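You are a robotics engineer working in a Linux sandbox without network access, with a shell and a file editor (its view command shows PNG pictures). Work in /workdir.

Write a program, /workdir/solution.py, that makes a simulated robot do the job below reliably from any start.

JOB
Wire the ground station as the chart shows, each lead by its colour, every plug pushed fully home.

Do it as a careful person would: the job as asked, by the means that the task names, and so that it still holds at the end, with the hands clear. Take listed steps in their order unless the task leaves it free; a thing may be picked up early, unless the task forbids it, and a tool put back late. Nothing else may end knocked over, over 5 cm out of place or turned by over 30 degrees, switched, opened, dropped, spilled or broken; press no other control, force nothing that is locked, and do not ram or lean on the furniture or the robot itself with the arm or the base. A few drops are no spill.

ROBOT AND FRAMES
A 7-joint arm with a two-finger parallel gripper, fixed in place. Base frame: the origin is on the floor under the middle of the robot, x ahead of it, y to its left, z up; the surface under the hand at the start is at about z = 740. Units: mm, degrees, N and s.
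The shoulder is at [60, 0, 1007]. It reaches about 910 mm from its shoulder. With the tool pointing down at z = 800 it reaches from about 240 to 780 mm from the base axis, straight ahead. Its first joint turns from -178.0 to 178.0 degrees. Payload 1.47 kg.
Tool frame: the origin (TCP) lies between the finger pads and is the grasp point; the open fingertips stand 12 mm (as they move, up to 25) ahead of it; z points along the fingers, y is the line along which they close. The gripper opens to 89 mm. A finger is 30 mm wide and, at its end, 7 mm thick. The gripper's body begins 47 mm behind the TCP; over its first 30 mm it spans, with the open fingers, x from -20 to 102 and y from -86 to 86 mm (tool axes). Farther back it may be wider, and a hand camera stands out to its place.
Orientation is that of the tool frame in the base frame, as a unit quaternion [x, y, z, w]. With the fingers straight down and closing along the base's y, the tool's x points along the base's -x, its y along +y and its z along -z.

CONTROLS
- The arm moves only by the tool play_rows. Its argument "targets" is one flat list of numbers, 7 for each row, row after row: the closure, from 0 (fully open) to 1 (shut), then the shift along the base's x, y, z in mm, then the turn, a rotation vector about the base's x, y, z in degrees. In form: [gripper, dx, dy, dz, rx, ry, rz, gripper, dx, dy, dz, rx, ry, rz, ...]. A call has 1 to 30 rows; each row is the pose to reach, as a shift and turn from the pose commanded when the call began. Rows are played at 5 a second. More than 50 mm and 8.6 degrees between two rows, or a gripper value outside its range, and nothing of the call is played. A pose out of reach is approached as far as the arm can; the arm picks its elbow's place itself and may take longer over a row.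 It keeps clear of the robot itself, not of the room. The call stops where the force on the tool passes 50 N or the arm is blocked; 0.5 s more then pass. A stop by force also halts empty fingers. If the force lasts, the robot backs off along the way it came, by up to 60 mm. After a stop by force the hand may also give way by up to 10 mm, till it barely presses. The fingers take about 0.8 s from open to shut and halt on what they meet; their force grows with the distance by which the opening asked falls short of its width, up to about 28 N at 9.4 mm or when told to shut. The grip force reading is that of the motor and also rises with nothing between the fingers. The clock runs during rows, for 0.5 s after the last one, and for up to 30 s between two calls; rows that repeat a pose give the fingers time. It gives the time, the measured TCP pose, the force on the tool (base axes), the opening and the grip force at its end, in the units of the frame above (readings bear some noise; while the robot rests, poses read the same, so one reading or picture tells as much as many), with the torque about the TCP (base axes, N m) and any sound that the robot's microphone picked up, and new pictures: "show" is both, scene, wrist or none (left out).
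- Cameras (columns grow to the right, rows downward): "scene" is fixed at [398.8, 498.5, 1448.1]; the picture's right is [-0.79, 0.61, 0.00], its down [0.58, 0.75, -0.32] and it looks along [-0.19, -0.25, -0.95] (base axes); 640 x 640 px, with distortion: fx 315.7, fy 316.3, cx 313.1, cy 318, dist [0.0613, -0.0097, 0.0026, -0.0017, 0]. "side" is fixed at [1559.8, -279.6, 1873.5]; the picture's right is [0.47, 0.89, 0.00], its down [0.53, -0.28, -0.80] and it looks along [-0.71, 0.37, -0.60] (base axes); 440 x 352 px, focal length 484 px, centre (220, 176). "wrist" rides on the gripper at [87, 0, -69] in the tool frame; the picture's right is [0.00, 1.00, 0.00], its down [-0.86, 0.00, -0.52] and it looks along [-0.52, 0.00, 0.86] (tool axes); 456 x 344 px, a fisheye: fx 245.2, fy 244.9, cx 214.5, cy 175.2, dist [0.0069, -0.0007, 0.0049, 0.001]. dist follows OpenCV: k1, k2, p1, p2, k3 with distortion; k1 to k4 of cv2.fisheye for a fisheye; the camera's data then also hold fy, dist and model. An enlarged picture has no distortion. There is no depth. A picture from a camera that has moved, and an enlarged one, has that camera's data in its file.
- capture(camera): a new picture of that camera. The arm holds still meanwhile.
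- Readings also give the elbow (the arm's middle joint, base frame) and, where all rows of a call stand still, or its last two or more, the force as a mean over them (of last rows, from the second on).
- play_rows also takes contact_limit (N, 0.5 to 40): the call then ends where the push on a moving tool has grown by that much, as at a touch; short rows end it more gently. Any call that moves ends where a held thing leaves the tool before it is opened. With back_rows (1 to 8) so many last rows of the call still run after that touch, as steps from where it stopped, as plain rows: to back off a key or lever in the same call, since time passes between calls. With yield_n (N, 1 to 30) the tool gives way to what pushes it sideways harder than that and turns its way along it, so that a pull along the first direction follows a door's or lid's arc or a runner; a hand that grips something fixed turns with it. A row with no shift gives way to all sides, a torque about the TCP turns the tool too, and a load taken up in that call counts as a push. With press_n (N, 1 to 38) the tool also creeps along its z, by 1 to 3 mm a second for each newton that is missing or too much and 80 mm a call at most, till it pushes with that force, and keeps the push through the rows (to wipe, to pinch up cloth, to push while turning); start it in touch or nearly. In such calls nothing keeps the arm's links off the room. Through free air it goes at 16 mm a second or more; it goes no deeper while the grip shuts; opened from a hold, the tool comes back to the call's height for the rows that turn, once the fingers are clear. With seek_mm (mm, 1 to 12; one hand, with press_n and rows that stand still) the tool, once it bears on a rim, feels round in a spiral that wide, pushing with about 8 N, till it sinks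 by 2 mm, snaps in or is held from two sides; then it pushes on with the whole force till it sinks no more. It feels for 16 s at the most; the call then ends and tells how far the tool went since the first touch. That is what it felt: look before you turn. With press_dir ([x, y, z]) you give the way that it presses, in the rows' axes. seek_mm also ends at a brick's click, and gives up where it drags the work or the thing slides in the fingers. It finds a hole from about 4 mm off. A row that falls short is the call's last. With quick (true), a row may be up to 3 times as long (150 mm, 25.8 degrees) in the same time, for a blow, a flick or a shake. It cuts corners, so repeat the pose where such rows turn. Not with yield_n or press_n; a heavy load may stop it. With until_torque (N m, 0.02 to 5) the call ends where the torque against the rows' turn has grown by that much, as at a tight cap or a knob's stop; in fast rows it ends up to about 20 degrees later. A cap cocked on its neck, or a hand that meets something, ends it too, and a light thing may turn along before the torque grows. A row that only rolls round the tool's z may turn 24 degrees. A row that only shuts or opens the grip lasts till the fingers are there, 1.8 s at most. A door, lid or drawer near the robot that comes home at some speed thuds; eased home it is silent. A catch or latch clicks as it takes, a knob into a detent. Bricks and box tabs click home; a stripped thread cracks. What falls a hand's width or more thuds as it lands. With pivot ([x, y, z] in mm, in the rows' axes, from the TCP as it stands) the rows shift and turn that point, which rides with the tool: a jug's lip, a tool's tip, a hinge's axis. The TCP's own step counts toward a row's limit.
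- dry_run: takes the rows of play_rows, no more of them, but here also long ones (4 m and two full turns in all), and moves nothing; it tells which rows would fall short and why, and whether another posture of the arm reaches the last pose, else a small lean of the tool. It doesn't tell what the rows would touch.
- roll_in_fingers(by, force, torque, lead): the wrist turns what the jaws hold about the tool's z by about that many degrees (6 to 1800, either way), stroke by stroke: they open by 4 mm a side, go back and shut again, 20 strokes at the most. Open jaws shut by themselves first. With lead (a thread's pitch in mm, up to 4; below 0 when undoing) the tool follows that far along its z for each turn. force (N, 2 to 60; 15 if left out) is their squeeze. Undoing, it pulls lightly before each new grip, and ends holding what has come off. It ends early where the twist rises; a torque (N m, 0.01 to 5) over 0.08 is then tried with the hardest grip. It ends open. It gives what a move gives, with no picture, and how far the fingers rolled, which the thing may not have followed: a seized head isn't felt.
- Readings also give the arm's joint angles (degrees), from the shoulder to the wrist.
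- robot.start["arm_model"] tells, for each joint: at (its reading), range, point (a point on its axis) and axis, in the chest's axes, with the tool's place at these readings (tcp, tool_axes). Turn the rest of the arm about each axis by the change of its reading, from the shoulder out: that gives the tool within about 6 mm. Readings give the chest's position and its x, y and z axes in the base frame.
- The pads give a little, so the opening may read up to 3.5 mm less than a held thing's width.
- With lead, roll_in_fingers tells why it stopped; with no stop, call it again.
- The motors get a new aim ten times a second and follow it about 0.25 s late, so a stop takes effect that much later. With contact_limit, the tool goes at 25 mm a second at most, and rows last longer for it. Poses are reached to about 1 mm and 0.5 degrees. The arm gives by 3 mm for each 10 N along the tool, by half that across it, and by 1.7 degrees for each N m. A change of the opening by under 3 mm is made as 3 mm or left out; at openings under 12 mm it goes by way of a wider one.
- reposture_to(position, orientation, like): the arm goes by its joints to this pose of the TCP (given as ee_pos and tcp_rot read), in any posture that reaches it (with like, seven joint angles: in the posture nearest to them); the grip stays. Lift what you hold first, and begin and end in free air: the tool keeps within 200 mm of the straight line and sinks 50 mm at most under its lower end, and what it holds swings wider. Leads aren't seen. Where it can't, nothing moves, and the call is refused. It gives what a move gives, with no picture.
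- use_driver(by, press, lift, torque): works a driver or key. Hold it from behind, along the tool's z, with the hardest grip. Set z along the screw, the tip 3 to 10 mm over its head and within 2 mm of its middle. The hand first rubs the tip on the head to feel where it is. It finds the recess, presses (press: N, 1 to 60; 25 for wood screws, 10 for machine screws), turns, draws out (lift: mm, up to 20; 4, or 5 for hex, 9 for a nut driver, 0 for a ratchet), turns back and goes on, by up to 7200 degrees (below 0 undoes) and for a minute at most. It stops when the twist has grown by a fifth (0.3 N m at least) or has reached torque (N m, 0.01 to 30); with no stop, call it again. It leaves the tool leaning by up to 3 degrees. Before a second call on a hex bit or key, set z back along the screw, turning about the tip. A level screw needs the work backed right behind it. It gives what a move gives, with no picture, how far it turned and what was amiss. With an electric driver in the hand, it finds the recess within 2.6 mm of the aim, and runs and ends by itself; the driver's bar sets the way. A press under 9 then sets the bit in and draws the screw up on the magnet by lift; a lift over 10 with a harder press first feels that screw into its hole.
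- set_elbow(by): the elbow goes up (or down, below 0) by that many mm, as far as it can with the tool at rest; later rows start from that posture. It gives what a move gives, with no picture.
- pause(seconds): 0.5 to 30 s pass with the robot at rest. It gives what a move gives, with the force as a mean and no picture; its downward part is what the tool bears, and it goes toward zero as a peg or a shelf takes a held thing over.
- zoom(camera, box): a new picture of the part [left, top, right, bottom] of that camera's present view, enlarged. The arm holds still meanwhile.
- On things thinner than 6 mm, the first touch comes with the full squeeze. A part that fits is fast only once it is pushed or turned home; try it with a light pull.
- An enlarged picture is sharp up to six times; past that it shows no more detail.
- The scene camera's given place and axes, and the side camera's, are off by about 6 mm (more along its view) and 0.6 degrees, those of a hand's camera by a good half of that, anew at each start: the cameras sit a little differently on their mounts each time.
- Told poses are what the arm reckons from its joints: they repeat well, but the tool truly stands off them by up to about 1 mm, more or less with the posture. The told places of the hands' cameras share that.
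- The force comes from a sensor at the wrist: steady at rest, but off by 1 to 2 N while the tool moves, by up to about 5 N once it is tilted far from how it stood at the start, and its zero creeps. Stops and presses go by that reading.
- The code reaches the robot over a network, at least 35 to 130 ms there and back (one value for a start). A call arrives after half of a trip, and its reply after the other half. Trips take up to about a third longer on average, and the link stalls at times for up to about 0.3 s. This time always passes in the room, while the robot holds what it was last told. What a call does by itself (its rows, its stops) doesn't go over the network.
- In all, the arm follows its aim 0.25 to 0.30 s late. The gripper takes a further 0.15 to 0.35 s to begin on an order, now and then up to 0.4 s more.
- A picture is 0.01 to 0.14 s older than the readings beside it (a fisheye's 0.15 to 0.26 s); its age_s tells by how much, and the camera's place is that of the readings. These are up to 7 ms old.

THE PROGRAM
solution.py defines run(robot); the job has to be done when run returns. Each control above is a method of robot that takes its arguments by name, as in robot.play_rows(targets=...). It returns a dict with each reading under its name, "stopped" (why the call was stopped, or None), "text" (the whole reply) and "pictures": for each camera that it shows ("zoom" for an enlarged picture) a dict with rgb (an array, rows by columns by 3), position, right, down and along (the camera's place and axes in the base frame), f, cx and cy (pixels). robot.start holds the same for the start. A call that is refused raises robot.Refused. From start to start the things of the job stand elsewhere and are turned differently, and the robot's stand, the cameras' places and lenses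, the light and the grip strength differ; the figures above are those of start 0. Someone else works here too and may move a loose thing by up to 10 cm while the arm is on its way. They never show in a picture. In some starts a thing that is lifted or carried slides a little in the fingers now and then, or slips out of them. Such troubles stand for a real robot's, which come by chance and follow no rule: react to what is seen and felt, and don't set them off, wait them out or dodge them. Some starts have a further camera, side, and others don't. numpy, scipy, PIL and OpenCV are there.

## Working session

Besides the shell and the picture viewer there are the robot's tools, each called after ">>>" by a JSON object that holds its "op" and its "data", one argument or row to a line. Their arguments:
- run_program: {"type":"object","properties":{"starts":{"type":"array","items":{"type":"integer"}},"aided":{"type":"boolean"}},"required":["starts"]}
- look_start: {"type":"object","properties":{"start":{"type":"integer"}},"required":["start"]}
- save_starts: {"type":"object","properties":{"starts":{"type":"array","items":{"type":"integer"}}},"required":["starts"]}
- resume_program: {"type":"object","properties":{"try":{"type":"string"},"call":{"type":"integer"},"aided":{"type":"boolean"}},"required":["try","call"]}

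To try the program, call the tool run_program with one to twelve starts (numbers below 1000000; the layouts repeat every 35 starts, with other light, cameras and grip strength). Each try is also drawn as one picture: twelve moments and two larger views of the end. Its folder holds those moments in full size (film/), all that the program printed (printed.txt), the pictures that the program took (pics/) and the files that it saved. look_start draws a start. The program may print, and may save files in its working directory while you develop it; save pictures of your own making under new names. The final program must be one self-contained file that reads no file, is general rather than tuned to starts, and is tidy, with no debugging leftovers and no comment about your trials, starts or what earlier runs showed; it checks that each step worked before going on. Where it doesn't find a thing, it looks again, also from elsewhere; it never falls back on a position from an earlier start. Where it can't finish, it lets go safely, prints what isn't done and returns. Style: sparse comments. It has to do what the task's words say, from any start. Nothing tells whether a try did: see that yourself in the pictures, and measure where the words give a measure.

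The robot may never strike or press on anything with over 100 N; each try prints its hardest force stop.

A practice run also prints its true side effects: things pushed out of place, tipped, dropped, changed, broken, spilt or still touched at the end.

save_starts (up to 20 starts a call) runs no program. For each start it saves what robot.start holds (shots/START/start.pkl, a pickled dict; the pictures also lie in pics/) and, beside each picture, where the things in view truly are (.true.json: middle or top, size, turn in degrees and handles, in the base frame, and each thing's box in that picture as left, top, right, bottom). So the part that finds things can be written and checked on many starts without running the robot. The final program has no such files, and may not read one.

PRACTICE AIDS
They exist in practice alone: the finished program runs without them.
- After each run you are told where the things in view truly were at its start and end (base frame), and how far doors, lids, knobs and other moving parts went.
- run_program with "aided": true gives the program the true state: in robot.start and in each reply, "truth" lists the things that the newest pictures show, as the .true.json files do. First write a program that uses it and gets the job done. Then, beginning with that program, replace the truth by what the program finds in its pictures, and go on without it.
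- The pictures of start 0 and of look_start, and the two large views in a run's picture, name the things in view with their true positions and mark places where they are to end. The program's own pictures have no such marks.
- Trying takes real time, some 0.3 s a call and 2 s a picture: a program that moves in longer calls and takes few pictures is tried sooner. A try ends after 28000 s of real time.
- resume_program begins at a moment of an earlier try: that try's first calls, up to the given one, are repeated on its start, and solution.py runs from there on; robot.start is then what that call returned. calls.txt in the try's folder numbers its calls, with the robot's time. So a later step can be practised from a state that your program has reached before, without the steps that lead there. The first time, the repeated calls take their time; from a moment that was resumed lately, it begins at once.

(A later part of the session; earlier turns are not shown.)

```bash
cd /workdir && cat src/40_station.py src/50_plugs.py
```

```text
def spot_station(views):
    """A rough place of the station, from its blue receiver and green recorder; None if they don't show."""
    step, reach = 6.0, np.arange(-900, 900, 6.0)
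    grid = sheet([0, 0, TABLE + 70], [1, 0, 0], [0, 1, 0], reach, reach)
    blue, green = np.zeros((2, *grid.shape[:2]), np.float32)
    for view in views:
        r, g, b = balanced(view.rgb).transpose(2, 0, 1)
        top = np.maximum.reduce([r, g, b]) + 0.05
        blue += view.sample(ramp((b - np.maximum(1.3 * r, g)) / top, 0.12, 0.22), grid)
        green += view.sample(ramp((g - np.maximum(r, b)) / top, 0.08, 0.18), grid)
    kernel = sheet([0, 0, TABLE], [step, 0, 0], [0, step, 0], np.arange(-44, 45), np.arange(-44, 45))
    best, found = 0.35, None
    for facing in range(0, 360, 2):
        around, score = Station(0, 0, facing).local(kernel)[..., :2], grid @ level(facing) > 200
        for image, device in ((blue, "receiver"), (green, "recorder")):
            low, high = np.array(DEVICES[device])[:, :2]
            inside = ((around > low) & (around < high)).all(-1).astype(np.float32)
            score = score * np.sqrt(np.abs(cv2.filter2D(image, -1, inside / inside.sum(), borderType=cv2.BORDER_CONSTANT)))
        if score.max() > best:
            best, found = score.max(), Station(*grid.reshape(-1, 3)[score.argmax(), :2], facing)
    return found


def ring_response(grey, radius, scale):
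    """How much a thin bright ring stands out, all the way round, from a plain face at each pixel."""
    half = int((radius + 4.5) * scale)
    y, x = np.mgrid[-half:half + 1, -half:half + 1] / scale
    r, angle = np.hypot(x, y), np.arctan2(y, x)

    def mean(image, weights):
        return cv2.filter2D(image, -1, (weights / weights.sum()).astype(np.float32))

    parts = []
    for a in np.arange(8) * np.pi / 4:
        sector = np.maximum(np.cos(angle - a) - 0.8, 0)
        ring, inner, outer = (mean(grey, sector * np.exp(-0.5 * ((r - radius - d) / 0.3) ** 2)) for d in (0, -1.1, 1.1))
        parts.append(ring - np.maximum(inner, outer) + 0.25 * (ring - inner))
    detail = (cv2.GaussianBlur(grey, (0, 0), 0.3 * scale) - cv2.GaussianBlur(grey, (0, 0), 0.7 * scale)) ** 2
    unrest = np.sqrt(np.abs(mean(detail, (r > radius + 2) & (r < radius + 4.5))))
    return np.sort(parts, 0)[:5].mean(0) / (unrest + 1)


def find_rings(view, station, sockets, slack):
    """Pixels of the rings of one device's sockets, sought within slack of where they are thought to be."""
    scale, xs = 5, np.array([SOCKETS[s][2] for s in sockets])
    pad = int(slack) + 14
    grid = station.base(sheet([xs[0], 0, SOCKET_HEIGHT], [1 / scale, 0, 0], [0, 0, -1 / scale],
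                              np.arange(-pad * scale, (xs[-1] - xs[0] + pad) * scale), np.arange(-pad * scale, pad * scale)))
    grey = view.sample(cv2.GaussianBlur(view.rgb.astype(np.float32) @ np.float32([0.6, 0.2, 0.2]), (0, 0), 0.5), grid)
    maps = {av: ring_response(grey, 2.6 if av else 3.65, scale) for av in set(map(is_av, sockets))}
    loose = {av: ndimage.maximum_filter(np.sqrt(np.maximum(m, 0)), 13) for av, m in maps.items()}
    shifts = np.arange(-int(slack * scale), int(slack * scale) + 1)
    best = (-1.0,)
    for stretch in np.linspace(-slack, slack, 7) / 250 + 1:
        columns = np.round(((xs - xs.mean()) * stretch + xs.mean() - xs[0] + pad) * scale).astype(int)
        score = sum(loose[is_av(s)][np.ix_(shifts + pad * scale, shifts + c)] for s, c in zip(sockets, columns))
        score = ndimage.uniform_filter(score, 5)
        row, column = np.unravel_index(score.argmax(), score.shape)
        best = max(best, (score.max(), shifts[row] + pad * scale, tuple(columns + shifts[column])))
    found = {}
    for s, column in zip(sockets, best[2]):
        window = np.s_[best[1] - 10:best[1] + 11, column - 10:column + 11]
        response = maps[is_av(s)][window]
        if response.max() > 1.5:
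            weight = np.maximum(response - 0.6 * response.max(), 0)
            found[s] = view.project((grid[window] * weight[..., None]).sum((0, 1)) / weight.sum())
    return found


def fit_station(sightings, rough):
    """The station's place and the camera's mount that best explain the rings, with each ring's miss in mm."""
    def misses(x):
        station, out = Station(*x[:3]), []
        for picture, rings in sightings:
            view = View(picture, x[3:])
            for s, uv in rings.items():
                depth = (station.socket(s) - view.place) @ view.axes[2]
                out.append((view.project(station.socket(s)) - uv) / view.focal * depth)
        return np.array(out).reshape(-1, 2)

    guess = np.r_[rough.origin[:2], rough.facing, np.zeros(6)]
    doubt = np.array([40, 40, 5, 3, 3, 3, 0.4, 0.4, 0.4])
    x = guess
    for loss in ("soft_l1", "cauchy"):
        x = least_squares(lambda x: np.r_[misses(x).ravel() / 0.5, (x - guess) / doubt], x, loss=loss, f_scale=2.0).x
    return Station(*x[:3]), x[3:], np.linalg.norm(misses(x), axis=1)


def read_chart(view, station):
    """The lead's colour for each socket, from the lines that hang under the chart's terminals; None if unclear."""
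    slope = np.array([0, np.sin(np.radians(CHART_LEAN)), np.cos(np.radians(CHART_LEAN))])
    grid = station.base(sheet(CHART_FOOT, [0.5, 0, 0], slope, np.arange(-470, 470), np.arange(60, 170)))
    image = cv2.blur(view.sample(view.rgb.astype(np.float32), grid), (1, 3))
    paper = cv2.blur(cv2.morphologyEx(image, cv2.MORPH_CLOSE, np.ones((1, 25))), (25, 1)) + 1
    ink = np.clip(image / paper, 0, 1)
    bright = paper.min(2) > 0.6 * np.percentile(paper.min(2), 85)
    names, votes = list(HUES), {}
    for row, lit in zip(ink, bright):
        runs, count = ndimage.label((np.ptp(row, axis=1) > 0.13) & lit)
        if count == len(SOCKETS):
            colours = np.array([row[runs == k + 1].mean(0) for k in range(count)], np.float32)
            off = np.abs(wrap(cv2.cvtColor(colours[None], cv2.COLOR_RGB2HSV)[0, :, :1] - np.repeat([*HUES.values()], 2)))
            lines, slots = linear_sum_assignment(off ** 2)
            if off[lines, slots].max() < 25:
                reading = tuple(names[k // 2] for k in slots)
                votes[reading] = votes.get(reading, 0) + 1
    reading = max(votes, key=votes.get, default=None)
    if reading is None or votes[reading] < max(4, 0.7 * sum(votes.values())):
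        return None
    pairs = {name: [s for s, colour in enumerate(reading) if colour == name] for name in names}
    return pairs if all(is_av(a) == is_av(b) for a, b in pairs.values()) else None


def locate_station(arm):
    views = [View(picture) for picture in arm.robot.start["pictures"].values()]
    bearing = heading_of(arm.p)
    for swing in (0, 45, -45, 90, -90, None):
        station = spot_station(views)
        if station or swing is None:
            break
        spot = 450 * level(bearing + swing)
        arm.aim(np.array([spot + TABLE * UP]), 0.8 * spot + (TABLE + 520) * UP)
        views.append(arm.look())
    if not station:
        raise Trouble("the ground station wasn't found")
    return station


def measure_station(arm, station):
    """Sight all sockets from several sides, which also calibrates the hand's camera."""
    groups = {name: [s for s, socket in enumerate(SOCKETS) if socket[0] == name] for name in DEVICES}
    shots = []
    stands = [(-150, 90, "receiver", "power box"), (-60, 0, "receiver", "power box", "recorder"),
              (130, -90, "power box", "recorder"), (250, -90, "recorder", "monitor"), (260, 150, "recorder", "monitor"),
              (-100, 180, "receiver", "power box"), (300, 0, "recorder", "monitor"), (80, 90, "power box", "recorder")]
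    for count, (x, heading, *devices) in enumerate(stands, 1):
        frames = [station.base(corners((SOCKETS[groups[d][0]][2] - 22, 0, 18), (SOCKETS[groups[d][-1]][2] + 22, 0, 62)))
                  for d in devices]
        arm.planner.station = station
        try:
            arm.aim(np.vstack(frames), station.base([x, -165, 195]), station.facing + heading)
        except Trouble:
            continue
        shots += [(arm.look(frame).picture, groups[d]) for d, frame in zip(devices, frames)]
        if count < 5:
            continue
        fitted, fix = station, np.zeros(6)
        for slack in (22, 4):
            sightings = [(picture, find_rings(View(picture, fix), fitted, group, slack)) for picture, group in shots]
            fitted, fix, misses = fit_station(sightings, station)
        seen = np.array([s for _, rings in sightings for s in rings])[misses < 1.5]
        trace("rings", len(misses), len(seen), np.round(np.median(misses), 2), fitted.origin.round(1), round(fitted.facing, 2), fix.round(2))
        if len(seen) >= 18 and len(set(seen)) == len(SOCKETS):
            arm.planner.station, arm.fix = fitted, fix
            return fitted
    raise Trouble("the sockets weren't found")


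def study_chart(arm, station):
    terminals = station.base(corners((-225, 150, 165), (225, 178, 240)))
    for eye in ([0, -130, 400], [50, -90, 440], [-40, -160, 340]):
        try:
            arm.aim(terminals, station.base(eye))
        except Trouble:
            continue
        pairs = read_chart(arm.look(terminals), station)
        if pairs:
            return pairs
    raise Trouble("the chart couldn't be read")


def body_points():
    """Points on the rounded body of a plug, in its own axes."""
    octant = np.array([unit(d) for d in itertools.product(range(5), repeat=3) if sum(d) == 4])
    return np.vstack([(PLUG_HALF - PLUG_ROUNDING * (1 - octant)) * sign for sign in corners((-1,) * 3, (1,) * 3)])


BODY = body_points()


@dataclass
class Plug:
    """The middle of a plug's body and its axes, x toward the pin, with the view that showed it."""
    colour: str
    centre: np.ndarray
    axes: np.ndarray
    view: View = None

    @property
    def heading(self):
        return heading_of(self.axes[:, 0])

    def patch(self, along, across, height=0.0):
        return sheet(self.centre + height * self.axes[:, 2], self.axes[:, 0], self.axes[:, 1], along, across)

    def top(self):
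        """Points on the upper side of its body, pin and sleeve."""
        return [*self.patch(np.arange(-14, 15, 7), (-5.5, 5.5), 6.5).reshape(-1, 3), *self.patch((-23, -19, 19, 24), [0], 2.5)[0]]

    def outside(self, view, pixels):
        """How far pixels lie outside the body's outline, in mm."""
        sides = ConvexHull(view.project(self.centre + BODY @ self.axes.T)).equations
        return (pixels @ sides[:, :2].T + sides[:, 2]).max(1) * view.scale(self.centre)


def lying(colour, x, y, heading, view=None):
    return Plug(colour, np.array([x, y, TABLE + PLUG_HALF[2]]), turn(UP, heading), view)


def edge_pixels(image):
    """Where an image passes one half, to a fraction of a pixel."""
    found = []
    for step in np.eye(2, dtype=int):
        a, b = image[:image.shape[0] - step[1], :image.shape[1] - step[0]], image[step[1]:, step[0]:]
        rows, columns = np.nonzero((a > 0.5) != (b > 0.5))
        a, b = a[rows, columns], b[rows, columns]
        found.append(np.column_stack([columns, rows]) + np.outer((0.5 - a) / (b - a), step))
    return np.vstack(found)


def fit_outline(view, edge, pose, guess, doubt, bands):
    """The parameters of pose(...) that lay a plug's outline on the edge pixels, and the misses in mm."""
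    x = guess = np.array(guess, float)
    for band in bands:
        near = edge[np.abs(pose(*x).outside(view, edge)) < band]
        near = near[::len(near) // 400 + 1]
        if len(near) < 12:
            return x, np.array([band])
        x = least_squares(lambda x: np.r_[pose(*x).outside(view, near) / (band / 4), (x - guess) / doubt], x,
                          bounds=(guess - 4 * np.array(doubt), guess + 4 * np.array(doubt)), loss="soft_l1", max_nfev=12).x
    return x, pose(*x).outside(view, near)


def plug_at(view, colour, spot):
    """The plug of this colour that lies at a spot, or None."""
    own = view.colours[colour]
    covered = own + 0.5 * view.others(colour)

    def likeness(plug):
        return (view.sample(covered, plug.patch(np.arange(-13, 14, 2), (-4, -2, 0, 2, 4))).mean()
                - 0.5 * view.sample(own, plug.patch(np.arange(-13, 14, 2), (-11, -9, 9, 11))).mean()
                - 0.3 * view.sample(own, plug.patch((-19, 19), (-5, -4, 4, 5))).mean())

    rough = max((lying(colour, *(spot + shift * level(heading))[:2], heading)
                 for heading in range(0, 180, 12) for shift in range(-12, 13, 4)), key=likeness)
    x, _ = fit_outline(view, edge_pixels(own), lambda *x: lying(colour, *x), [*rough.centre[:2], rough.heading],
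                       [5, 5, 12], (5, 2.5))
    ends = [lying(colour, x[0], x[1], x[2] + flip, view) for flip in (0, 180)]
    if likeness(ends[0]) < 0.66:
        return None
    grey = view.rgb.astype(np.float32).mean(2)

    def trailing(plug):
        sleeve = view.sample(grey, plug.patch(np.arange(-23, -17), (-2, 0, 2))).mean()
        table = np.median(view.sample(grey, plug.patch(np.arange(-30, 30, 3), (-22, -16, 16, 22))))
        return view.sample(own, plug.patch(np.arange(-42, -27), np.arange(-6, 7))).max(0).mean() - 1.5 * sleeve / (table + 1)

    return max(ends, key=trailing)


def find_plugs(view, station, low=FIELD[0], high=FIELD[1]):
    """The loose plugs that a view shows within a rectangle of the station's frame."""
    grid = station.base(sheet([0, 0, PLUG_HALF[2]], [1, 0, 0], [0, 1, 0], *map(np.arange, low, high)))
    plugs = []
    for colour, image in view.colours.items():
        fill = cv2.GaussianBlur(view.sample(image, grid), (0, 0), 4)
        peaks = np.argwhere((fill == ndimage.maximum_filter(fill, 25)) & (fill > 0.58))
        spots = grid[tuple(peaks.T)][np.argsort(-fill[tuple(peaks.T)])]
        for spot in spots[~station.hides(view.place, spots)][:8]:
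            if all(p.colour != colour or np.linalg.norm(p.centre - spot) > 16 for p in plugs):
                plug = plug_at(view, colour, spot)
                plugs += [plug] if plug else []
    return plugs


def standing_out(view, station, socket, colour):
    """How far the plug in a socket stands out from home, in mm; None if no plug of this colour is in it."""
    home = Plug(colour, station.socket(socket) - PLUG_HALF[0] * station.inward, turn(UP, station.facing))
    own, outs = view.colours[colour], np.arange(0, 13, 2)
    covered = own + 0.5 * view.others(colour)
    fills = [view.sample(covered, home.patch(np.arange(-13, 14, 2) - out, (-3, 0, 3))).mean() for out in outs]
    if max(fills) < 0.66:
        return None
    along, across = np.arange(-25, 20, 0.1), np.arange(-8, 8.1, 0.5)
    top = view.sample(own * np.ptp(view.rgb, axis=2), home.patch(along, across, 4))
    body = np.abs(along + outs[np.argmax(fills)]) < 10
    profile = top[np.abs(across - np.average(across, weights=top[:, body].sum(1) + 1e-6)) < 1.6].mean(0)
    return PLUG_HALF[0] - along[profile >= 0.55 * np.median(profile[body])][-1]
```

```bash
cd /workdir && cat src/60_grasp.py src/62_tug.py src/65_order.py
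```

```text
TILTS = (10, 19, 28, 37, 47)
TIP, FINGER_HALF, TABLE_GAP = finger_tip(13.0), 15.0, 1.0
HOVER = 65.0


def in_hand(colour, x, z, tilt, y=0.0):
    """A held plug in the tool frame: it is level when the hand leans back by tilt."""
    return Plug(colour, np.array([x, y, z]), tool_axes(0, tilt).T)


def nominal_hold(colour, tilt):
    """The hold that leaves the front of the body free of the fingers."""
    held = in_hand(colour, -FINGER_HALF, TIP, tilt)
    ahead = 2 * FINGER_HALF * held.axes[0, 0] - PLUG_HALF[0] + 4.5
    return replace(held, centre=held.centre + held.axes @ [ahead, 0, PLUG_HALF[2] - TABLE_GAP])


def seat_pose(station, socket, held):
    """The tool's pose at which the held plug is home."""
    R = turn(UP, station.facing) @ held.axes.T
    return station.socket(socket) - PLUG_HALF[0] * station.inward - R @ held.centre, R


def fits(station, socket, held, margin):
    """Whether the hand stays off the devices while it pushes this plug home."""
    p, R = seat_pose(station, socket, held)
    hand = hand_points(READY_OPENING)
    room = station.distance(p + hand @ R.T)
    return room.min() > min(margin, 2.5) and room[hand[:, 2] < -20].min() > margin


class Style(NamedTuple):
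    """How the fingers take a plug: leaning back, leaning sideways, askew, shifted along it, and above cables on the table."""
    tilt: float
    roll: float
    skew: float
    shift: float
    rise: float

    @property
    def askew(self):
        return min(abs(self.skew), 180 - abs(self.skew))

    @property
    def rough(self):
        """Whether it only serves to move the plug to a better place."""
        return abs(self.roll) > 8 or abs(self.skew) > 24 or self.shift != 0 or self.rise > 0 and self.tilt > 28

    @property
    def cost(self):
        return self.tilt / 30 + (self.roll / 9) ** 2 / 2 + (self.askew / 14) ** 2 / 2 + abs(self.shift) / 20 + self.rise / 3


STYLES = [style for style in itertools.starmap(Style, itertools.product(
    (0, *TILTS), (0, 8, -8, 14, -14, 20, -20, 26, -26), (0, 12, -12, 24, -24, 36, -36, 180), (0, 12, 22, -8, -17), (0, 4)))
    if not (style.rise and style.roll)]


class Grasp:
    """A way to take a lying plug. Its turn against the fingers, if any, goes as they shut."""

    def __init__(self, plug, style, width=2 * PLUG_HALF[1]):
        self.plug, self.style, self.cost = plug, style, np.inf
        held = nominal_hold(plug.colour, style.tilt)
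        self.R = tool_axes(plug.heading + style.skew, style.tilt, style.roll)
        slope, askew = np.tan(np.radians(style.tilt)), np.radians(style.askew)
        front = 2 * FINGER_HALF * held.axes[0, 0]
        self.span = PLUG_HALF[0] - 4.5 - front + np.array([-12 * slope, min(12 / (slope + 0.01), front)])
        self.opening = width / np.cos(askew) + np.ptp(self.span) * np.tan(askew) + 6.5 + abs(style.roll) / 12
        self.middle = plug.centre + (self.span.mean() + style.shift) * plug.axes[:, 0]
        self.up = self.R @ held.axes[:, 2]
        p = self.middle - self.R @ (held.centre + self.span.mean() * held.axes[:, 0])
        hand = hand_points(self.opening) @ self.R.T
        lift = (TABLE + TABLE_GAP + style.rise - p[2] - hand[:, 2].min()) / self.up[2]
        self.p = p + lift * self.up
        self.hand, self.hover = self.p + hand, self.p + HOVER * self.up
        self.sink = (self.opening / 2 - PLUG_HALF[1]) * np.tan(np.radians(abs(style.roll))) + TABLE_GAP * bool(style.roll)
        backward = np.diag([-1, -1, 1]) if style.skew == 180 else np.eye(3)
        middle = held.centre + held.axes @ [self.span.mean(), 0, self.sink - lift]
        self.held = Plug(plug.colour, middle - (self.span.mean() + style.shift) * held.axes @ backward[0], held.axes @ backward)

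    def bite(self):
        """The area of the plug's side that a finger covers, in square millimetres."""
        side = sheet(self.held.centre, *self.held.axes.T[::2], np.arange(-12.5, 13), np.arange(-5, 5.5))
        return ((np.abs(side[..., 0]) < FINGER_HALF) & (side[..., 2] < TIP)).sum()

    def clutter(self):
        """The area of other leads that would get under the fingers or between them, in square centimetres."""
        plug, half = self.plug, np.ptp(self.span) / 2 + 1
        others = plug.view.others(plug.colour)
        ground = lying(plug.colour, *self.middle[:2], plug.heading + self.style.skew)
        across = np.arange(-self.opening / 2 - 7, self.opening / 2 + 7.5)
        seen = [plug.view.sample(others, ground.patch(np.arange(-half, half), across, height)) for height in (-4, 4)]
        area = (np.mean(seen, 0) * (1 + ramp(np.abs(across), 12, 8))[:, None]).sum() / 100
        on_top = plug.view.sample(others, plug.patch(np.arange(-28, 20), (-1, 0, 1), 5)).mean(0).sum()
        return area * (ramp(on_top, 0, 2.5).clip(0.2) if self.style.rise else 1)

    def strikes(self, points):
        """Whether any of the points would get under the fingers or between them."""
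        x, y, z = ((points - self.p - np.multiply.outer([0, 6], self.up)[:, None]) @ self.R).T
        return ((np.abs(x) < FINGER_HALF + 1) & (np.abs(y) < self.opening / 2 + 7.5) & (z < TIP)).any()

    def room(self, station):
        return station.distance(self.hand + np.multiply.outer([0, 20, 45], self.up)[:, None]).min()


def suited_tilts(station, socket):
    return [tilt for tilt in TILTS if fits(station, socket, nominal_hold("", tilt), 6)] or TILTS[-1:]


def plan_grasp(arm, plug, socket, neighbours, failed=()):
    """The best way to take a plug, or None. Its cost is what it takes over and above the plainest way."""
    station, best = arm.planner.station, None
    suited = suited_tilts(station, socket)
    tops = np.reshape([point for other in neighbours for point in other.top()], (-1, 3))
    costs = [style.cost - suited[0] / 30 + 4 * (style.rough or style.tilt not in suited)
             + 3 * sum(np.abs(np.subtract(style, other)) @ [1, 1, 1, 1, 4] < 15 for other in failed) for style in STYLES]
    for cost, style in sorted(zip(costs, STYLES)):
        if best and cost >= best.cost:
            break
        grasp = Grasp(plug, style)
        bite = grasp.bite()
        room = grasp.room(station) if bite > 15 else 0
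        if room < 3:
            continue
        cost += ramp(room, 8, 3) + 3 * ramp(bite, 50, 15) + 4 * min(grasp.clutter(), 2.5) + 7 * grasp.strikes(tops)
        if best and cost >= best.cost:
            continue
        strains = [arm.planner.postures(p, grasp.R, 4)[1] for p in (grasp.p, grasp.hover)]
        if all(map(len, strains)):
            grasp.cost = cost + max(s[0] for s in strains) / 3
            best = min(best or grasp, grasp, key=lambda g: g.cost)
    return best


def hold_marks(view, held, pin_radius, roll):
    """Picture rows of a held plug's front, the foot of its pin, its back and the end of its sleeve."""
    body = view.project(held.centre + BODY @ (held.axes @ turn([1, 0, 0], roll)).T)[:, 1]
    half = PLUG_HALF[0]
    points = np.array([[half, 0, pin_radius], [-half, 0, 4.2], [-half - SLEEVE, 0, 2.5]])
    pin, collar, tail = view.project(held.centre + points @ held.axes.T)[:, 1]
    return np.array([body.min(), max(pin, body.min()), min(collar, body.max()), tail])


def seen_marks(view, expected):
    """The same rows as the picture shows them, NaN where it doesn't."""
    along, across = np.arange(45, -50, -0.05), np.arange(-9, 9.1, 0.25)
    grid = expected.patch(along, across)
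    image, rows = view.sample(view.colours[expected.colour], grid), view.project(grid[len(across) // 2])[:, 1]
    middle = np.average(across, weights=image[:, np.abs(along) < 14].sum(1) + 1e-6)
    profiles = ndimage.median_filter([image.sum(0) / 16, image[np.abs(across - middle) < 1.1].mean(0)], (1, 9)) > 0.5
    runs = [[s[0] for s in ndimage.find_objects(ndimage.label(profile)[0])] for profile in profiles]
    body = max(runs[1], key=lambda run: run.stop - run.start, default=None)
    if body is None or body.stop - body.start < 300 or body.stop == len(along):
        return np.full(4, np.nan)
    front = [rows[run.start] for run in runs[0] if body.start - 300 < run.start <= body.start + 20 < run.stop]
    tail = [rows[run.start] for run in runs[1] if 60 < run.start - body.stop < 320 and run.stop - run.start > 40]
    return np.array([(front + [np.nan])[0], rows[body.start], rows[body.stop], (tail + [np.nan])[0]])


def measure_hold(arm, expected, socket):
    """The held plug in the tool frame, as the hand's camera shows it; None if the fingers don't hold it well."""
    if not 2 * PLUG_HALF[1] - 0.7 < arm.opening < PLUG_DIAGONAL + 0.3:
        return None
    roll = np.degrees(np.arcsin(min(arm.opening / PLUG_DIAGONAL, 1))) - 45
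    frame = expected.centre + corners((-34, -14, -8), (28, 14, 8)) @ expected.axes.T
    view = arm.in_tool_frame(arm.look(arm.p + frame @ arm.R.T))
    seen, radius = seen_marks(view, expected), 1.4 if is_av(socket) else 2.35
    valid, scale = np.isfinite(seen), view.scale(expected.centre)
    if valid.sum() < 2:
        return None

    def pose(x):
        return Plug(expected.colour, expected.centre + expected.axes @ [x[0], 0, x[1]], expected.axes @ turn([0, -1, 0], x[2]))

    def misses(x):
        return (hold_marks(view, pose(x), radius, roll) - seen)[valid] * scale

    x = least_squares(lambda x: np.r_[misses(x) / 0.22, x / [3, 1, 3]], np.zeros(3), loss="soft_l1",
                      bounds=([-25, -12, -40], [25, 12, 40])).x
    trace("hold", x, misses(x), "raw", misses(np.zeros(3)))
    keep("hold", expected=expected, x=x, socket=socket)
    return pose(x) if np.abs(misses(x)).max() < 1.5 else None
def awkwardness(station, view, others, plug):
    """How hard it would be to take a plug that lay so."""
    x, y, _ = station.local(plug.centre)
    crowd = view.sample(others, plug.patch(np.arange(-36, 32, 2), np.arange(-26, 27, 2), -4)).sum() / 25
    far = max(np.linalg.norm(plug.centre[:2]) - 690, 330 - np.linalg.norm(plug.centre[:2]), 0)
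    return 1.5 * crowd + 9 * ramp(y, -90, -35) + 9 * ramp(y, -195, -230) + 9 * ramp(abs(x - 70), 380, 440) + far / 30


def snared(station, pairs, plug):
    """Whether a plug's way leads over a finished lead so far off that the two, once linked, would be drawn taut."""
    own, x = np.mean([SOCKETS[s][2] for s in pairs[plug.colour]]), station.local(plug.centre)[0]
    loops = [[SOCKETS[s][2] for s in pair] for pair in pairs.values() if station.filled.issuperset(pair)]
    return any(min(x, own) - 25 < leg < max(x, own) + 25 for loop in loops if abs(own - np.mean(loop)) > TAUT for leg in loop)


def trace_cable(overview, colour, start):
    """Points 5 mm apart along a lead, from a place on it to its far end, by the cheapest way through its colour."""
    station = overview.station
    own, coloured = (cv2.blur(image, (3, 3))[::2, ::2] for image in (overview.colours[colour], overview.coloured))
    places = sheet([0, 0, 3], [1, 0, 0], [0, 1, 0], *map(np.arange, *FIELD))[::2, ::2].reshape(-1, 3)
    index, toll = np.arange(own.size).reshape(own.shape), 1 / (0.08 + np.minimum(3 * own, 1) + 0.25 * coloured).ravel()
    first = np.linalg.norm(places - station.local(start), axis=1).argmin()

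    def spread_from_first(a, b, toll):
        tolls = np.linalg.norm(places[a] - places[b], axis=1) * (toll[a] + toll[b]) / 2
        return sparse.csgraph.dijkstra(sparse.csr_matrix((tolls, (a, b)), (own.size, own.size)), directed=False,
                                       indices=first, return_predecessors=True, limit=3 * LEAD_LENGTH)

    _, before = spread_from_first(np.r_[index[:, :-1].flat, index[:-1].flat, index[:-1, :-1].flat, index[:-1, 1:].flat],
                                  np.r_[index[:, 1:].flat, index[1:].flat, index[1:, 1:].flat, index[1:, :-1].flat], toll)
    lengths, _ = spread_from_first(np.flatnonzero(before >= 0), before[before >= 0], np.ones(own.size))
    on_lead = (own.ravel() > 0.4) & (lengths < LEAD_LENGTH + 70) & (places[:, 1] > -255) & (places[:, 1] < -8)
    way = [np.argmax(np.where(on_lead, lengths, -1)) if on_lead.any() else first]
    while way[-1] != first:
        way.append(before[way[-1]])
    way = ndimage.gaussian_filter1d(places[way[::-1]], 3, axis=0, mode="nearest")
    run = np.r_[0, np.linalg.norm(np.diff(way, axis=0), axis=1).cumsum()]
    return station.base(np.transpose([np.interp(np.arange(0, run[-1] + 1, 5), run, x) for x in way.T]))


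def cable_of(plug):
    """Points 5 mm apart from a plug's middle along its cable."""
    neck = plug.centre - np.outer(np.arange(0, 26, 5), plug.axes[:, 0]) - 4 * UP
    return np.vstack([neck[:-1], trace_cable(plug.view, plug.colour, neck[-1])[:70]])


def dragged(chain, shift):
    """Where the joints of a chain end up when its first one is moved."""
    chain, links = chain.copy(), np.linalg.norm(np.diff(chain, axis=0), axis=1)
    for _ in range(8):
        chain[0] += shift / 8
        for k, link in enumerate(links):
            chain[k + 1] = chain[k] + link * unit(chain[k + 1] - chain[k])
    return chain


def cable_grasp(arm, spot, shift):
    """Upright fingers round a cable, if they have room there and where the shift takes them; else None."""
    options = []
    for skew in (0, 180):
        grasp = Grasp(spot, Style(0, 0, skew, 4.5, 0), width=6.5)
        room = arm.planner.station.distance(grasp.hand + np.multiply.outer([0, 0.5, 1], shift)[:, None]).min()
        strains = [arm.planner.postures(p, grasp.R, 4)[1] for p in (grasp.hover, grasp.p + shift)] if room > 4 else [[]]
        if all(map(len, strains)):
            grasp.cost = max(s[0] for s in strains) / 3
            options.append(grasp)
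    return min(options, key=lambda grasp: grasp.cost, default=None)


def plan_tug(arm, plug, anchor, pairs, failed=()):
    """A grasp on a plug's cable and the shift that draws the plug to a better place, or None."""
    station, view, cable = arm.planner.station, plug.view, cable_of(plug)
    others, options = view.others(plug.colour), []
    for k in range(9, len(cable) - 4, 2):
        back = heading_of(cable[k + 3] - cable[k - 3])
        spot = lying(plug.colour, *cable[k][:2], back + 180, view)
        crowd = view.sample(others, spot.patch(np.arange(-18, 19), np.arange(-15, 16), -4)).sum() / 100
        cost = 5 * crowd + k / 25 + 4 * sum(np.linalg.norm(spot.centre - place) < 25 for place in failed)
        chain = cable[np.linspace(k, 0, k // 11 + 2).round().astype(int)]
        for angle, length in itertools.product((0, 25, -25, 50, -50, 75, -75), range(40, 221, 20)):
            shift = length * level(back + angle)
            end = cable[k] + shift
            if not -225 < station.local(end)[1] < -65 or crowd > 0.8:
                continue
            if anchor is not None and np.linalg.norm(end - anchor) > max(LEAD_LENGTH - 20 - 5 * k, np.linalg.norm(cable[k] - anchor)):
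                continue
            *_, before, last = dragged(chain, shift)
            swept = view.sample(others, sheet(cable[k], level(back + angle), UP, np.arange(length + 15), [0])).sum()
            after = lying(plug.colour, *last[:2], heading_of(last - before))
            prospect = awkwardness(station, view, others, after) + 10 * snared(station, pairs, after)
            options.append((cost + prospect + swept / 10 + length / 120 + (angle / 70) ** 2, spot, shift, after))
    for cost, spot, shift, after in sorted(options, key=lambda o: o[0])[:300]:
        grasp = cable_grasp(arm, spot, shift)
        if grasp:
            grasp.cost += cost
            grasp.after = after
            return grasp, shift


def centred(spot, view):
    """A spot on a cable, set right by a closer view; None if the cable isn't there."""
    options = [lying(spot.colour, *(spot.centre + side * spot.axes[:, 1])[:2], spot.heading + swing, view)
               for side in np.arange(-12, 12.5) for swing in range(-24, 25, 4)]
    fills = [view.sample(view.colours[spot.colour], o.patch(np.arange(-18, 19, 3), (-2, -1, 0, 1, 2), -4)).mean() for o in options]
    return options[np.argmax(fills)] if max(fills) > 0.4 else None
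@dataclass
class End:
    """One end of a lead, seen from above in the station's frame: its socket, its middle, and where its pin points."""
    socket: int
    place: np.ndarray = None
    way: np.ndarray = None

    @property
    def loose(self):
        return self.place is not None

    @property
    def tail(self):
        """Where the cable leaves the plug, and in which direction."""
        place, way = (self.place, self.way) if self.loose else ([SOCKETS[self.socket][2], -PLUG_HALF[0]], [0, 1])
        return place - np.multiply(way, PLUG_HALF[0] + SLEEVE), np.negative(way)


class Lay:
    """How a lead lies, or is expected to lie."""

    def __init__(self, *ends):
        self.ends = ends
        self.plugged = [end.socket for end in ends if not end.loose]
        self.middle = np.mean([SOCKETS[end.socket][2] for end in ends])
        (a, out), (b, back) = (end.tail for end in ends)
        t = np.linspace(0, 1, 45)[:, None]
        curves = [(1 - t) ** 3 * a + 3 * t * (1 - t) * ((1 - t) * (a + bow * out) + t * (b + bow * back)) + t ** 3 * b
                  for bow in range(40, 300, 15)]
        self.curve = min(curves, key=lambda c: abs(np.linalg.norm(np.diff(c, axis=0), axis=1).sum() - LEAD_LENGTH))

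    @cached_property
    def sequels(self):
        """For each loose end, how the lead will lie once that end is plugged in and has dragged the other along."""
        lays = {}
        for end, other in (self.ends, self.ends[::-1]):
            if end.loose:
                seated = End(end.socket)
                if other.loose:
                    pull = max(np.linalg.norm(seated.tail[0] - other.place) - LEAD_LENGTH + 23, 0)
                    toward = unit((end.place + seated.tail[0] - [0, 80]) / 2 - other.place)
                    other = replace(other, place=other.place + pull * toward)
                lays[end.socket] = end, Lay(seated, other)
        return lays

    def own_trouble(self, socket):
        """Trouble in store when one end is plugged in: it lies close to a device, or the lead is left slack."""
        end, after = self.sequels[socket]
        x, y = end.place
        slack = sum(max(LEAD_LENGTH - 40 - np.linalg.norm(e.place - after.ends[0].tail[0]), 0) for e in after.ends if e.loose)
        return (-240 < x < 460) * (4 * ramp(y, -55, -30) + 5 * ramp(y, -30, -15)) + (slack / 70) ** 2

    @cache
    def trouble_from(self, other, socket):
        """Trouble that another lead makes: its plugs stand over this end, or its cable lies on it or may be caught."""
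        end, _ = self.sequels[socket]
        gap = np.linalg.norm(other.curve - end.place + 3 * end.way, axis=1).min()
        if not other.plugged:
            return 2 * ramp(gap, 22, 10) * bool(self.plugged)
        over = max(ramp(abs(end.place[0] - SOCKETS[s][2]), 65, 35) for s in other.plugged) * ramp(end.place[1], -90, -60)
        moving = self.curve[np.linalg.norm(self.curve - end.place, axis=1) < (330 if self.plugged else 220)]
        caught = distance.cdist(moving, other.curve).min() < 9
        apart = abs(self.middle - other.middle)
        hooked = 0.4 + bool(self.plugged) * (4 * ramp(apart, 130, 400) + 3 * (apart > TAUT))
        half_done = len(other.plugged) == 1
        return 9 * over + 4 * ramp(gap, 45, 12) + caught * (hooked + 2 * half_done) + 0.5 * half_done


def advance(lays, lay, socket):
    return tuple(lay.sequels[socket][1] if other is lay else other for other in lays)


def step_trouble(lays, lay, socket):
    return lay.own_trouble(socket) + sum(lay.trouble_from(other, socket) for other in lays if other is not lay)


def trouble_ahead(lays, known):
    """The least trouble with which all leads can be plugged in from here on."""
    key = tuple(tuple(lay.plugged) for lay in lays)
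    if key not in known:
        known[key] = min((step_trouble(lays, lay, socket) + trouble_ahead(advance(lays, lay, socket), known)
                          for lay in lays for socket in lay.sequels), default=0)
    return known[key]
```

```bash
cd /workdir && cat rs.py ed.py lib.py ortho.py pv.py; ls runs | tail -30
```

```text
import sys,re,glob
# one line per round
for run in sys.argv[1:]:
    out=[];cur=None
    for l in open(run+'/trace.txt'):
        if not l.startswith('.'): continue
        l=l[2:].strip()
        if l.startswith('survey'): n=l.split()[1]
        if l.startswith('=== next'): cur=[n,l[9:]]; out.append(cur); continue
        if cur is None: continue
        if l.startswith('option'): continue
        if l.startswith('close'):
            m=re.search(r"\(\((.*?)\), ([\d.]+), 'clutter', ([\d.]+)",l); cur.append('(%s) c%s/%s'%(m.group(1).replace(' ',''),m.group(2),m.group(3)) if m else 'nograsp')
        elif l.startswith('tug plan'): cur.append('notug' if 'None' in l else 'tug'+re.sub(r'array|\s|\.\d','',l[8:]))
        elif l.startswith('tug ended'): cur.append('TUG'+('!' if 'stopped' in l else ''))
        elif l.startswith('touch'): cur.append('t'+l[6:])
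        elif l.startswith('opening'): cur.append('o'+l[8:])
        elif l.startswith('tried'): cur.append('IN' if l.split()[7]!='0' else 'x')
        elif l.startswith('lay down'): cur.append('laid'+re.sub(r'\s+',',',re.sub(r'\.\d*','',l[12:])))
        elif l.startswith('TROUBLE'): cur.append('!'+l[8:].replace('the ','')[:28])
        elif l.startswith(('CAUGHT','reseat','NOT AT','missing','no way',"hover p",'real')): cur.append(l[:34] if l[0] in 'rC' else l[:9])
    print('==',run,len(out))
    for c in out:
        if c[-1]!='IN' or 'x' in c or len(c)>7: print(' '.join(c))
def sub(path, old, new):
    s=open(path).read(); assert s.count(old)==1,(path,old,s.count(old)); open(path,'w').write(s.replace(old,new))
def between(path, a, b, new):
    s=open(path).read(); assert s.count(a)==1,(path,a,s.count(a)); i=s.index(a); j=s.index(b,i+1) if b else len(s); open(path,'w').write(s[:i]+new+s[j:])
import glob,pickle,numpy as np,cv2
def load():
    g={}
    exec(''.join(open(f).read()+'\n\n' for f in sorted(glob.glob('/workdir/src/*.py'))),g)
    return g
import sys; sys.path.insert(0,'/workdir')
from lib import *; from mont import mont
G=load(); globals().update({k:v for k,v in G.items() if not k.startswith('__')})
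def orthos(run,sc=0.62):
    L=[e for t,e in pickle.load(open(f'{run}/log.pkl','rb')) if t=='survey']
    out=[];lab=[]; prev=None
    for e in L:
        st=Station(*e['station'][:3])
        g=st.base(sheet([0,0,5],[1,0,0],[0,1,0],np.arange(-430,560,1/sc),np.arange(40,-290,-1/sc)))
        vs=[View(p,e['fix']) for p in e['pics'][:2]]
        d=np.array([np.linalg.norm(g-v.place,axis=-1) for v in vs]).argmin(0)
        im=sum(v.sample(v.rgb,g)*(d==i)[...,None] for i,v in enumerate(vs)).astype(np.uint8)
        if prev is not None and (np.abs(cv2.blur(prev,(5,5)).astype(int)-cv2.blur(im,(5,5))).max(2)>25).mean()<0.001: continue
        prev=im; im=im[...,::-1].copy()
        for c,p,h in e['plugs']:
            x,y,_=st.local(p); cv2.circle(im,(int((x+430)*sc),int((40-y)*sc)),16,(255,255,255),1)
        out.append(im); lab.append('#%d %s'%(e['n'],''.join(map(str,sorted(e['station'][3])))))
    return out,lab
if __name__=='__main__':
    out,lab=orthos(sys.argv[1]); a=int(sys.argv[2]) if len(sys.argv)>2 else 0; b=int(sys.argv[3]) if len(sys.argv)>3 else 21
    print(len(out)); cv2.imwrite('tmp/m.png',mont(out[a:b],3,lab[a:b]))
import sys; sys.path.insert(0,'/workdir')
from lib import *; from mont import mont
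run=sys.argv[1]; L=[e for t,e in pickle.load(open(f'{run}/log.pkl','rb')) if t=='pic']
ims=[];lab=[]
for a in sys.argv[2:]:
    lo,hi=(list(map(int,a.split('-')))*2)[:2]
    for e in L:
        if lo<=e['n']<=hi: ims.append(e['pic']['rgb'][...,::-1]); lab.append(e['n'])
cv2.imwrite('tmp/m.png',mont(ims,min(len(ims),6),lab,(300,300)))
013_start5
013_start7
013_start8
014_start30
015_start22
015_start3
015_start34
015_start4
015_start5
015_start7
016_start1
016_start2
016_start22
016_start5
016_start6
016_start9
017_start10
017_start11
017_start12
017_start13
017_start14
017_start16
018_start17
018_start19
018_start20
018_start21
018_start23
018_start24
018_start26
018_start28
```

```bash
cd /workdir && python3 rs.py runs/018_start28; grep -n -v refused runs/018_start28/trace.txt | grep -n -i -B12 -A12 "passed\|50 N" | cut -c1-200 | head -90; grep -h "dq" runs/01[678]*/trace.txt | awk '{for(i=1;i<=NF;i++) if($i=="dq") print $(i+1)}' | sort -n | uniq -c | tail -30
```

```text
== runs/018_start28 19
#113 red 0 (28,0,0,0,0) c0.2/0.0 hover pos !force on tool passed its lim
#129 red 0 (47,0,0,0,0) c0.7/0.0 hover pos t0.08 o12.7 no way to laid[-267,-195,6]
#202 purple 7 (47,-20,0,0,0) c11.3/0.7 tug(3,([127,-96]),([205,-78]),([157,-107])) !cable can't be taken there
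#256 purple 7 (47,-20,0,0,0) c11.2/0.68 tug(8,([173,-108]),([213,-54]),([159.,-99])) t0.36 o3.2 TUG
#281 purple 7 (47,0,12,0,0) c8.3/1.63 tug(1,([242,-121.]),([52.,-85]),([239,-136])) t0.26 o3.2 TUG
#474 red 3 !no place to look from
#519 red 3 !red plug is no longer there
#536 red 3 !no place to look from
#579 red 3 nograsp tug(3,([-102,-260.]),([147,163]),([15,-128])) t-4.14 o0.0 !fingers didn't shut on what 
#646 red 3 (10,0,0,0,0) c0.1/0.0 t0.18 o13.2 IN reseat 9 -0.19 [ -9.5 -27.    7.5] reseat 4 0.12 [ -3.3 -25.3  10.7]  real 1368 s, cpu 126 s, sim 1260 s
146-146:   #113 pic
147-147:. survey #113 [1, 5] 8
148-148:. option purple 9 [210. -47.] -100 26.6 ((10, -8, 180, 0, 0), 3.5)
149-149:. option red 0 [-267. -219.] 95 27.6 ((28, 0, 0, 0, 0), 0.3)
150-150:. === next red 0
151-151:   #114 179s rp [-193.8 -218.5  156.6] [140 -29 -39 152 -10  49 -69] dq 3  
152-152:   #115 pic
153-153:. close [-0.4  0.9  0. ] ((28, 0, 0, 0, 0), 0.2, 'clutter', 0.0, 'bite', 83)
154-154:   #116 182s rp [-58.4 -23.  281.3] [107 -14 -28 140 -71   4   4] dq 4  
155-155:   #117 184s rp [-251.9 -219.2   94.9] [ 104   16  -15  131 -132  -46   49] dq 1  
156-156:. hover posture won't do 0 [11.2 23.4 24.4]
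157-157:   #118 186s rp [-440.9  129.3  417.7] [ 95  41   9  72 -74 -42  87] dq 65  
158:158:   #119 189s rp [-275.    79.2  131.1] [ 48  47  52 117 -52  -6   6] dq 50 the force on the tool passed its limit at 50 N (the readings are from after the stop); the commanded pose is now the 
159:159:. TROUBLE the force on the tool passed its limit at 50 N (the readings are from after the stop); the commanded pose is now the measured one
160-160:   #120 194s rows [-274.5   80.1  250.4] [0.7, 0.3, 0.4] 22.0 [ 32  45  75 116 -45  10   3]  
161-161:   #121 197s rp [-153.7   30.6  307.7] [ 10  46  94 144  11 -37 -59] dq 4  
162-162:   #122 200s rp [-150.  -185.   270.3] [  16   37  116  120  134  -72 -124] dq 2  
163-163:   #123 pic
164-164:   #124 pic
165-165:   #125 pic
166-166:   #126 206s rp [ 290.  -185.   270.4] [ 12  44  55  61 154 -78 147] dq 2  
167-167:   #127 pic
168-168:   #128 pic
169-169:   #129 pic
170-170:. survey #129 [1, 5] 8
171-171:. option purple 9 [211. -48.] -100 26.4 ((10, -8, 180, 0, 0), 3.4)
    207 0
    542 1
    328 2
    178 3
    117 4
     70 5
     37 6
     16 7
     12 8
     14 9
      5 10
      4 11
      3 12
      2 13
      1 14
      2 15
      4 16
      2 17
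      3 18
      1 20
      1 21
      1 22
      1 23
      3 24
      1 33
      1 47
      1 50
      1 65
      1 242
```

```bash
cd /workdir && for d in runs/01[678]*; do echo $d $(grep -c refused $d/trace.txt) $(grep -c " rp " $d/trace.txt) $(tail -1 $d/trace.txt); done; grep -h refused runs/01[678]*/trace.txt | cut -c1-110 | sed 's/\[.*//' | sort | uniq -c | sort -rn | head
```

```text
runs/016_start1 0 75 . real 1116 s, cpu 60 s, sim 890 s
runs/016_start2 0 55 . real 977 s, cpu 42 s, sim 703 s
runs/016_start22 0 62 . real 1286 s, cpu 48 s, sim 831 s
runs/016_start5 0 82 . real 1187 s, cpu 67 s, sim 905 s
runs/016_start6 0 79 . real 1257 s, cpu 63 s, sim 952 s
runs/016_start9 1 76 . real 1206 s, cpu 58 s, sim 893 s
runs/017_start10 0 98 . real 1473 s, cpu 108 s, sim 1232 s
runs/017_start11 0 75 . real 1019 s, cpu 62 s, sim 880 s
runs/017_start12 0 75 . real 1070 s, cpu 58 s, sim 987 s
runs/017_start13 0 87 . real 1120 s, cpu 66 s, sim 1004 s
runs/017_start14 0 55 . real 897 s, cpu 43 s, sim 733 s
runs/017_start16 2 67 . real 1014 s, cpu 60 s, sim 840 s
runs/018_start17 0 67 . real 1194 s, cpu 53 s, sim 877 s
runs/018_start19 0 74 . real 1102 s, cpu 57 s, sim 888 s
runs/018_start20 0 74 . real 1168 s, cpu 57 s, sim 936 s
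runs/018_start21 0 69 . real 1206 s, cpu 53 s, sim 896 s
runs/018_start23 0 64 . real 1108 s, cpu 50 s, sim 790 s
runs/018_start24 1 81 . real 1282 s, cpu 59 s, sim 997 s
runs/018_start26 0 63 . real 1017 s, cpu 49 s, sim 818 s
runs/018_start28 200 181 . real 1368 s, cpu 126 s, sim 1260 s
    204    refused reposture_to it found no way there; nothing moved 
```

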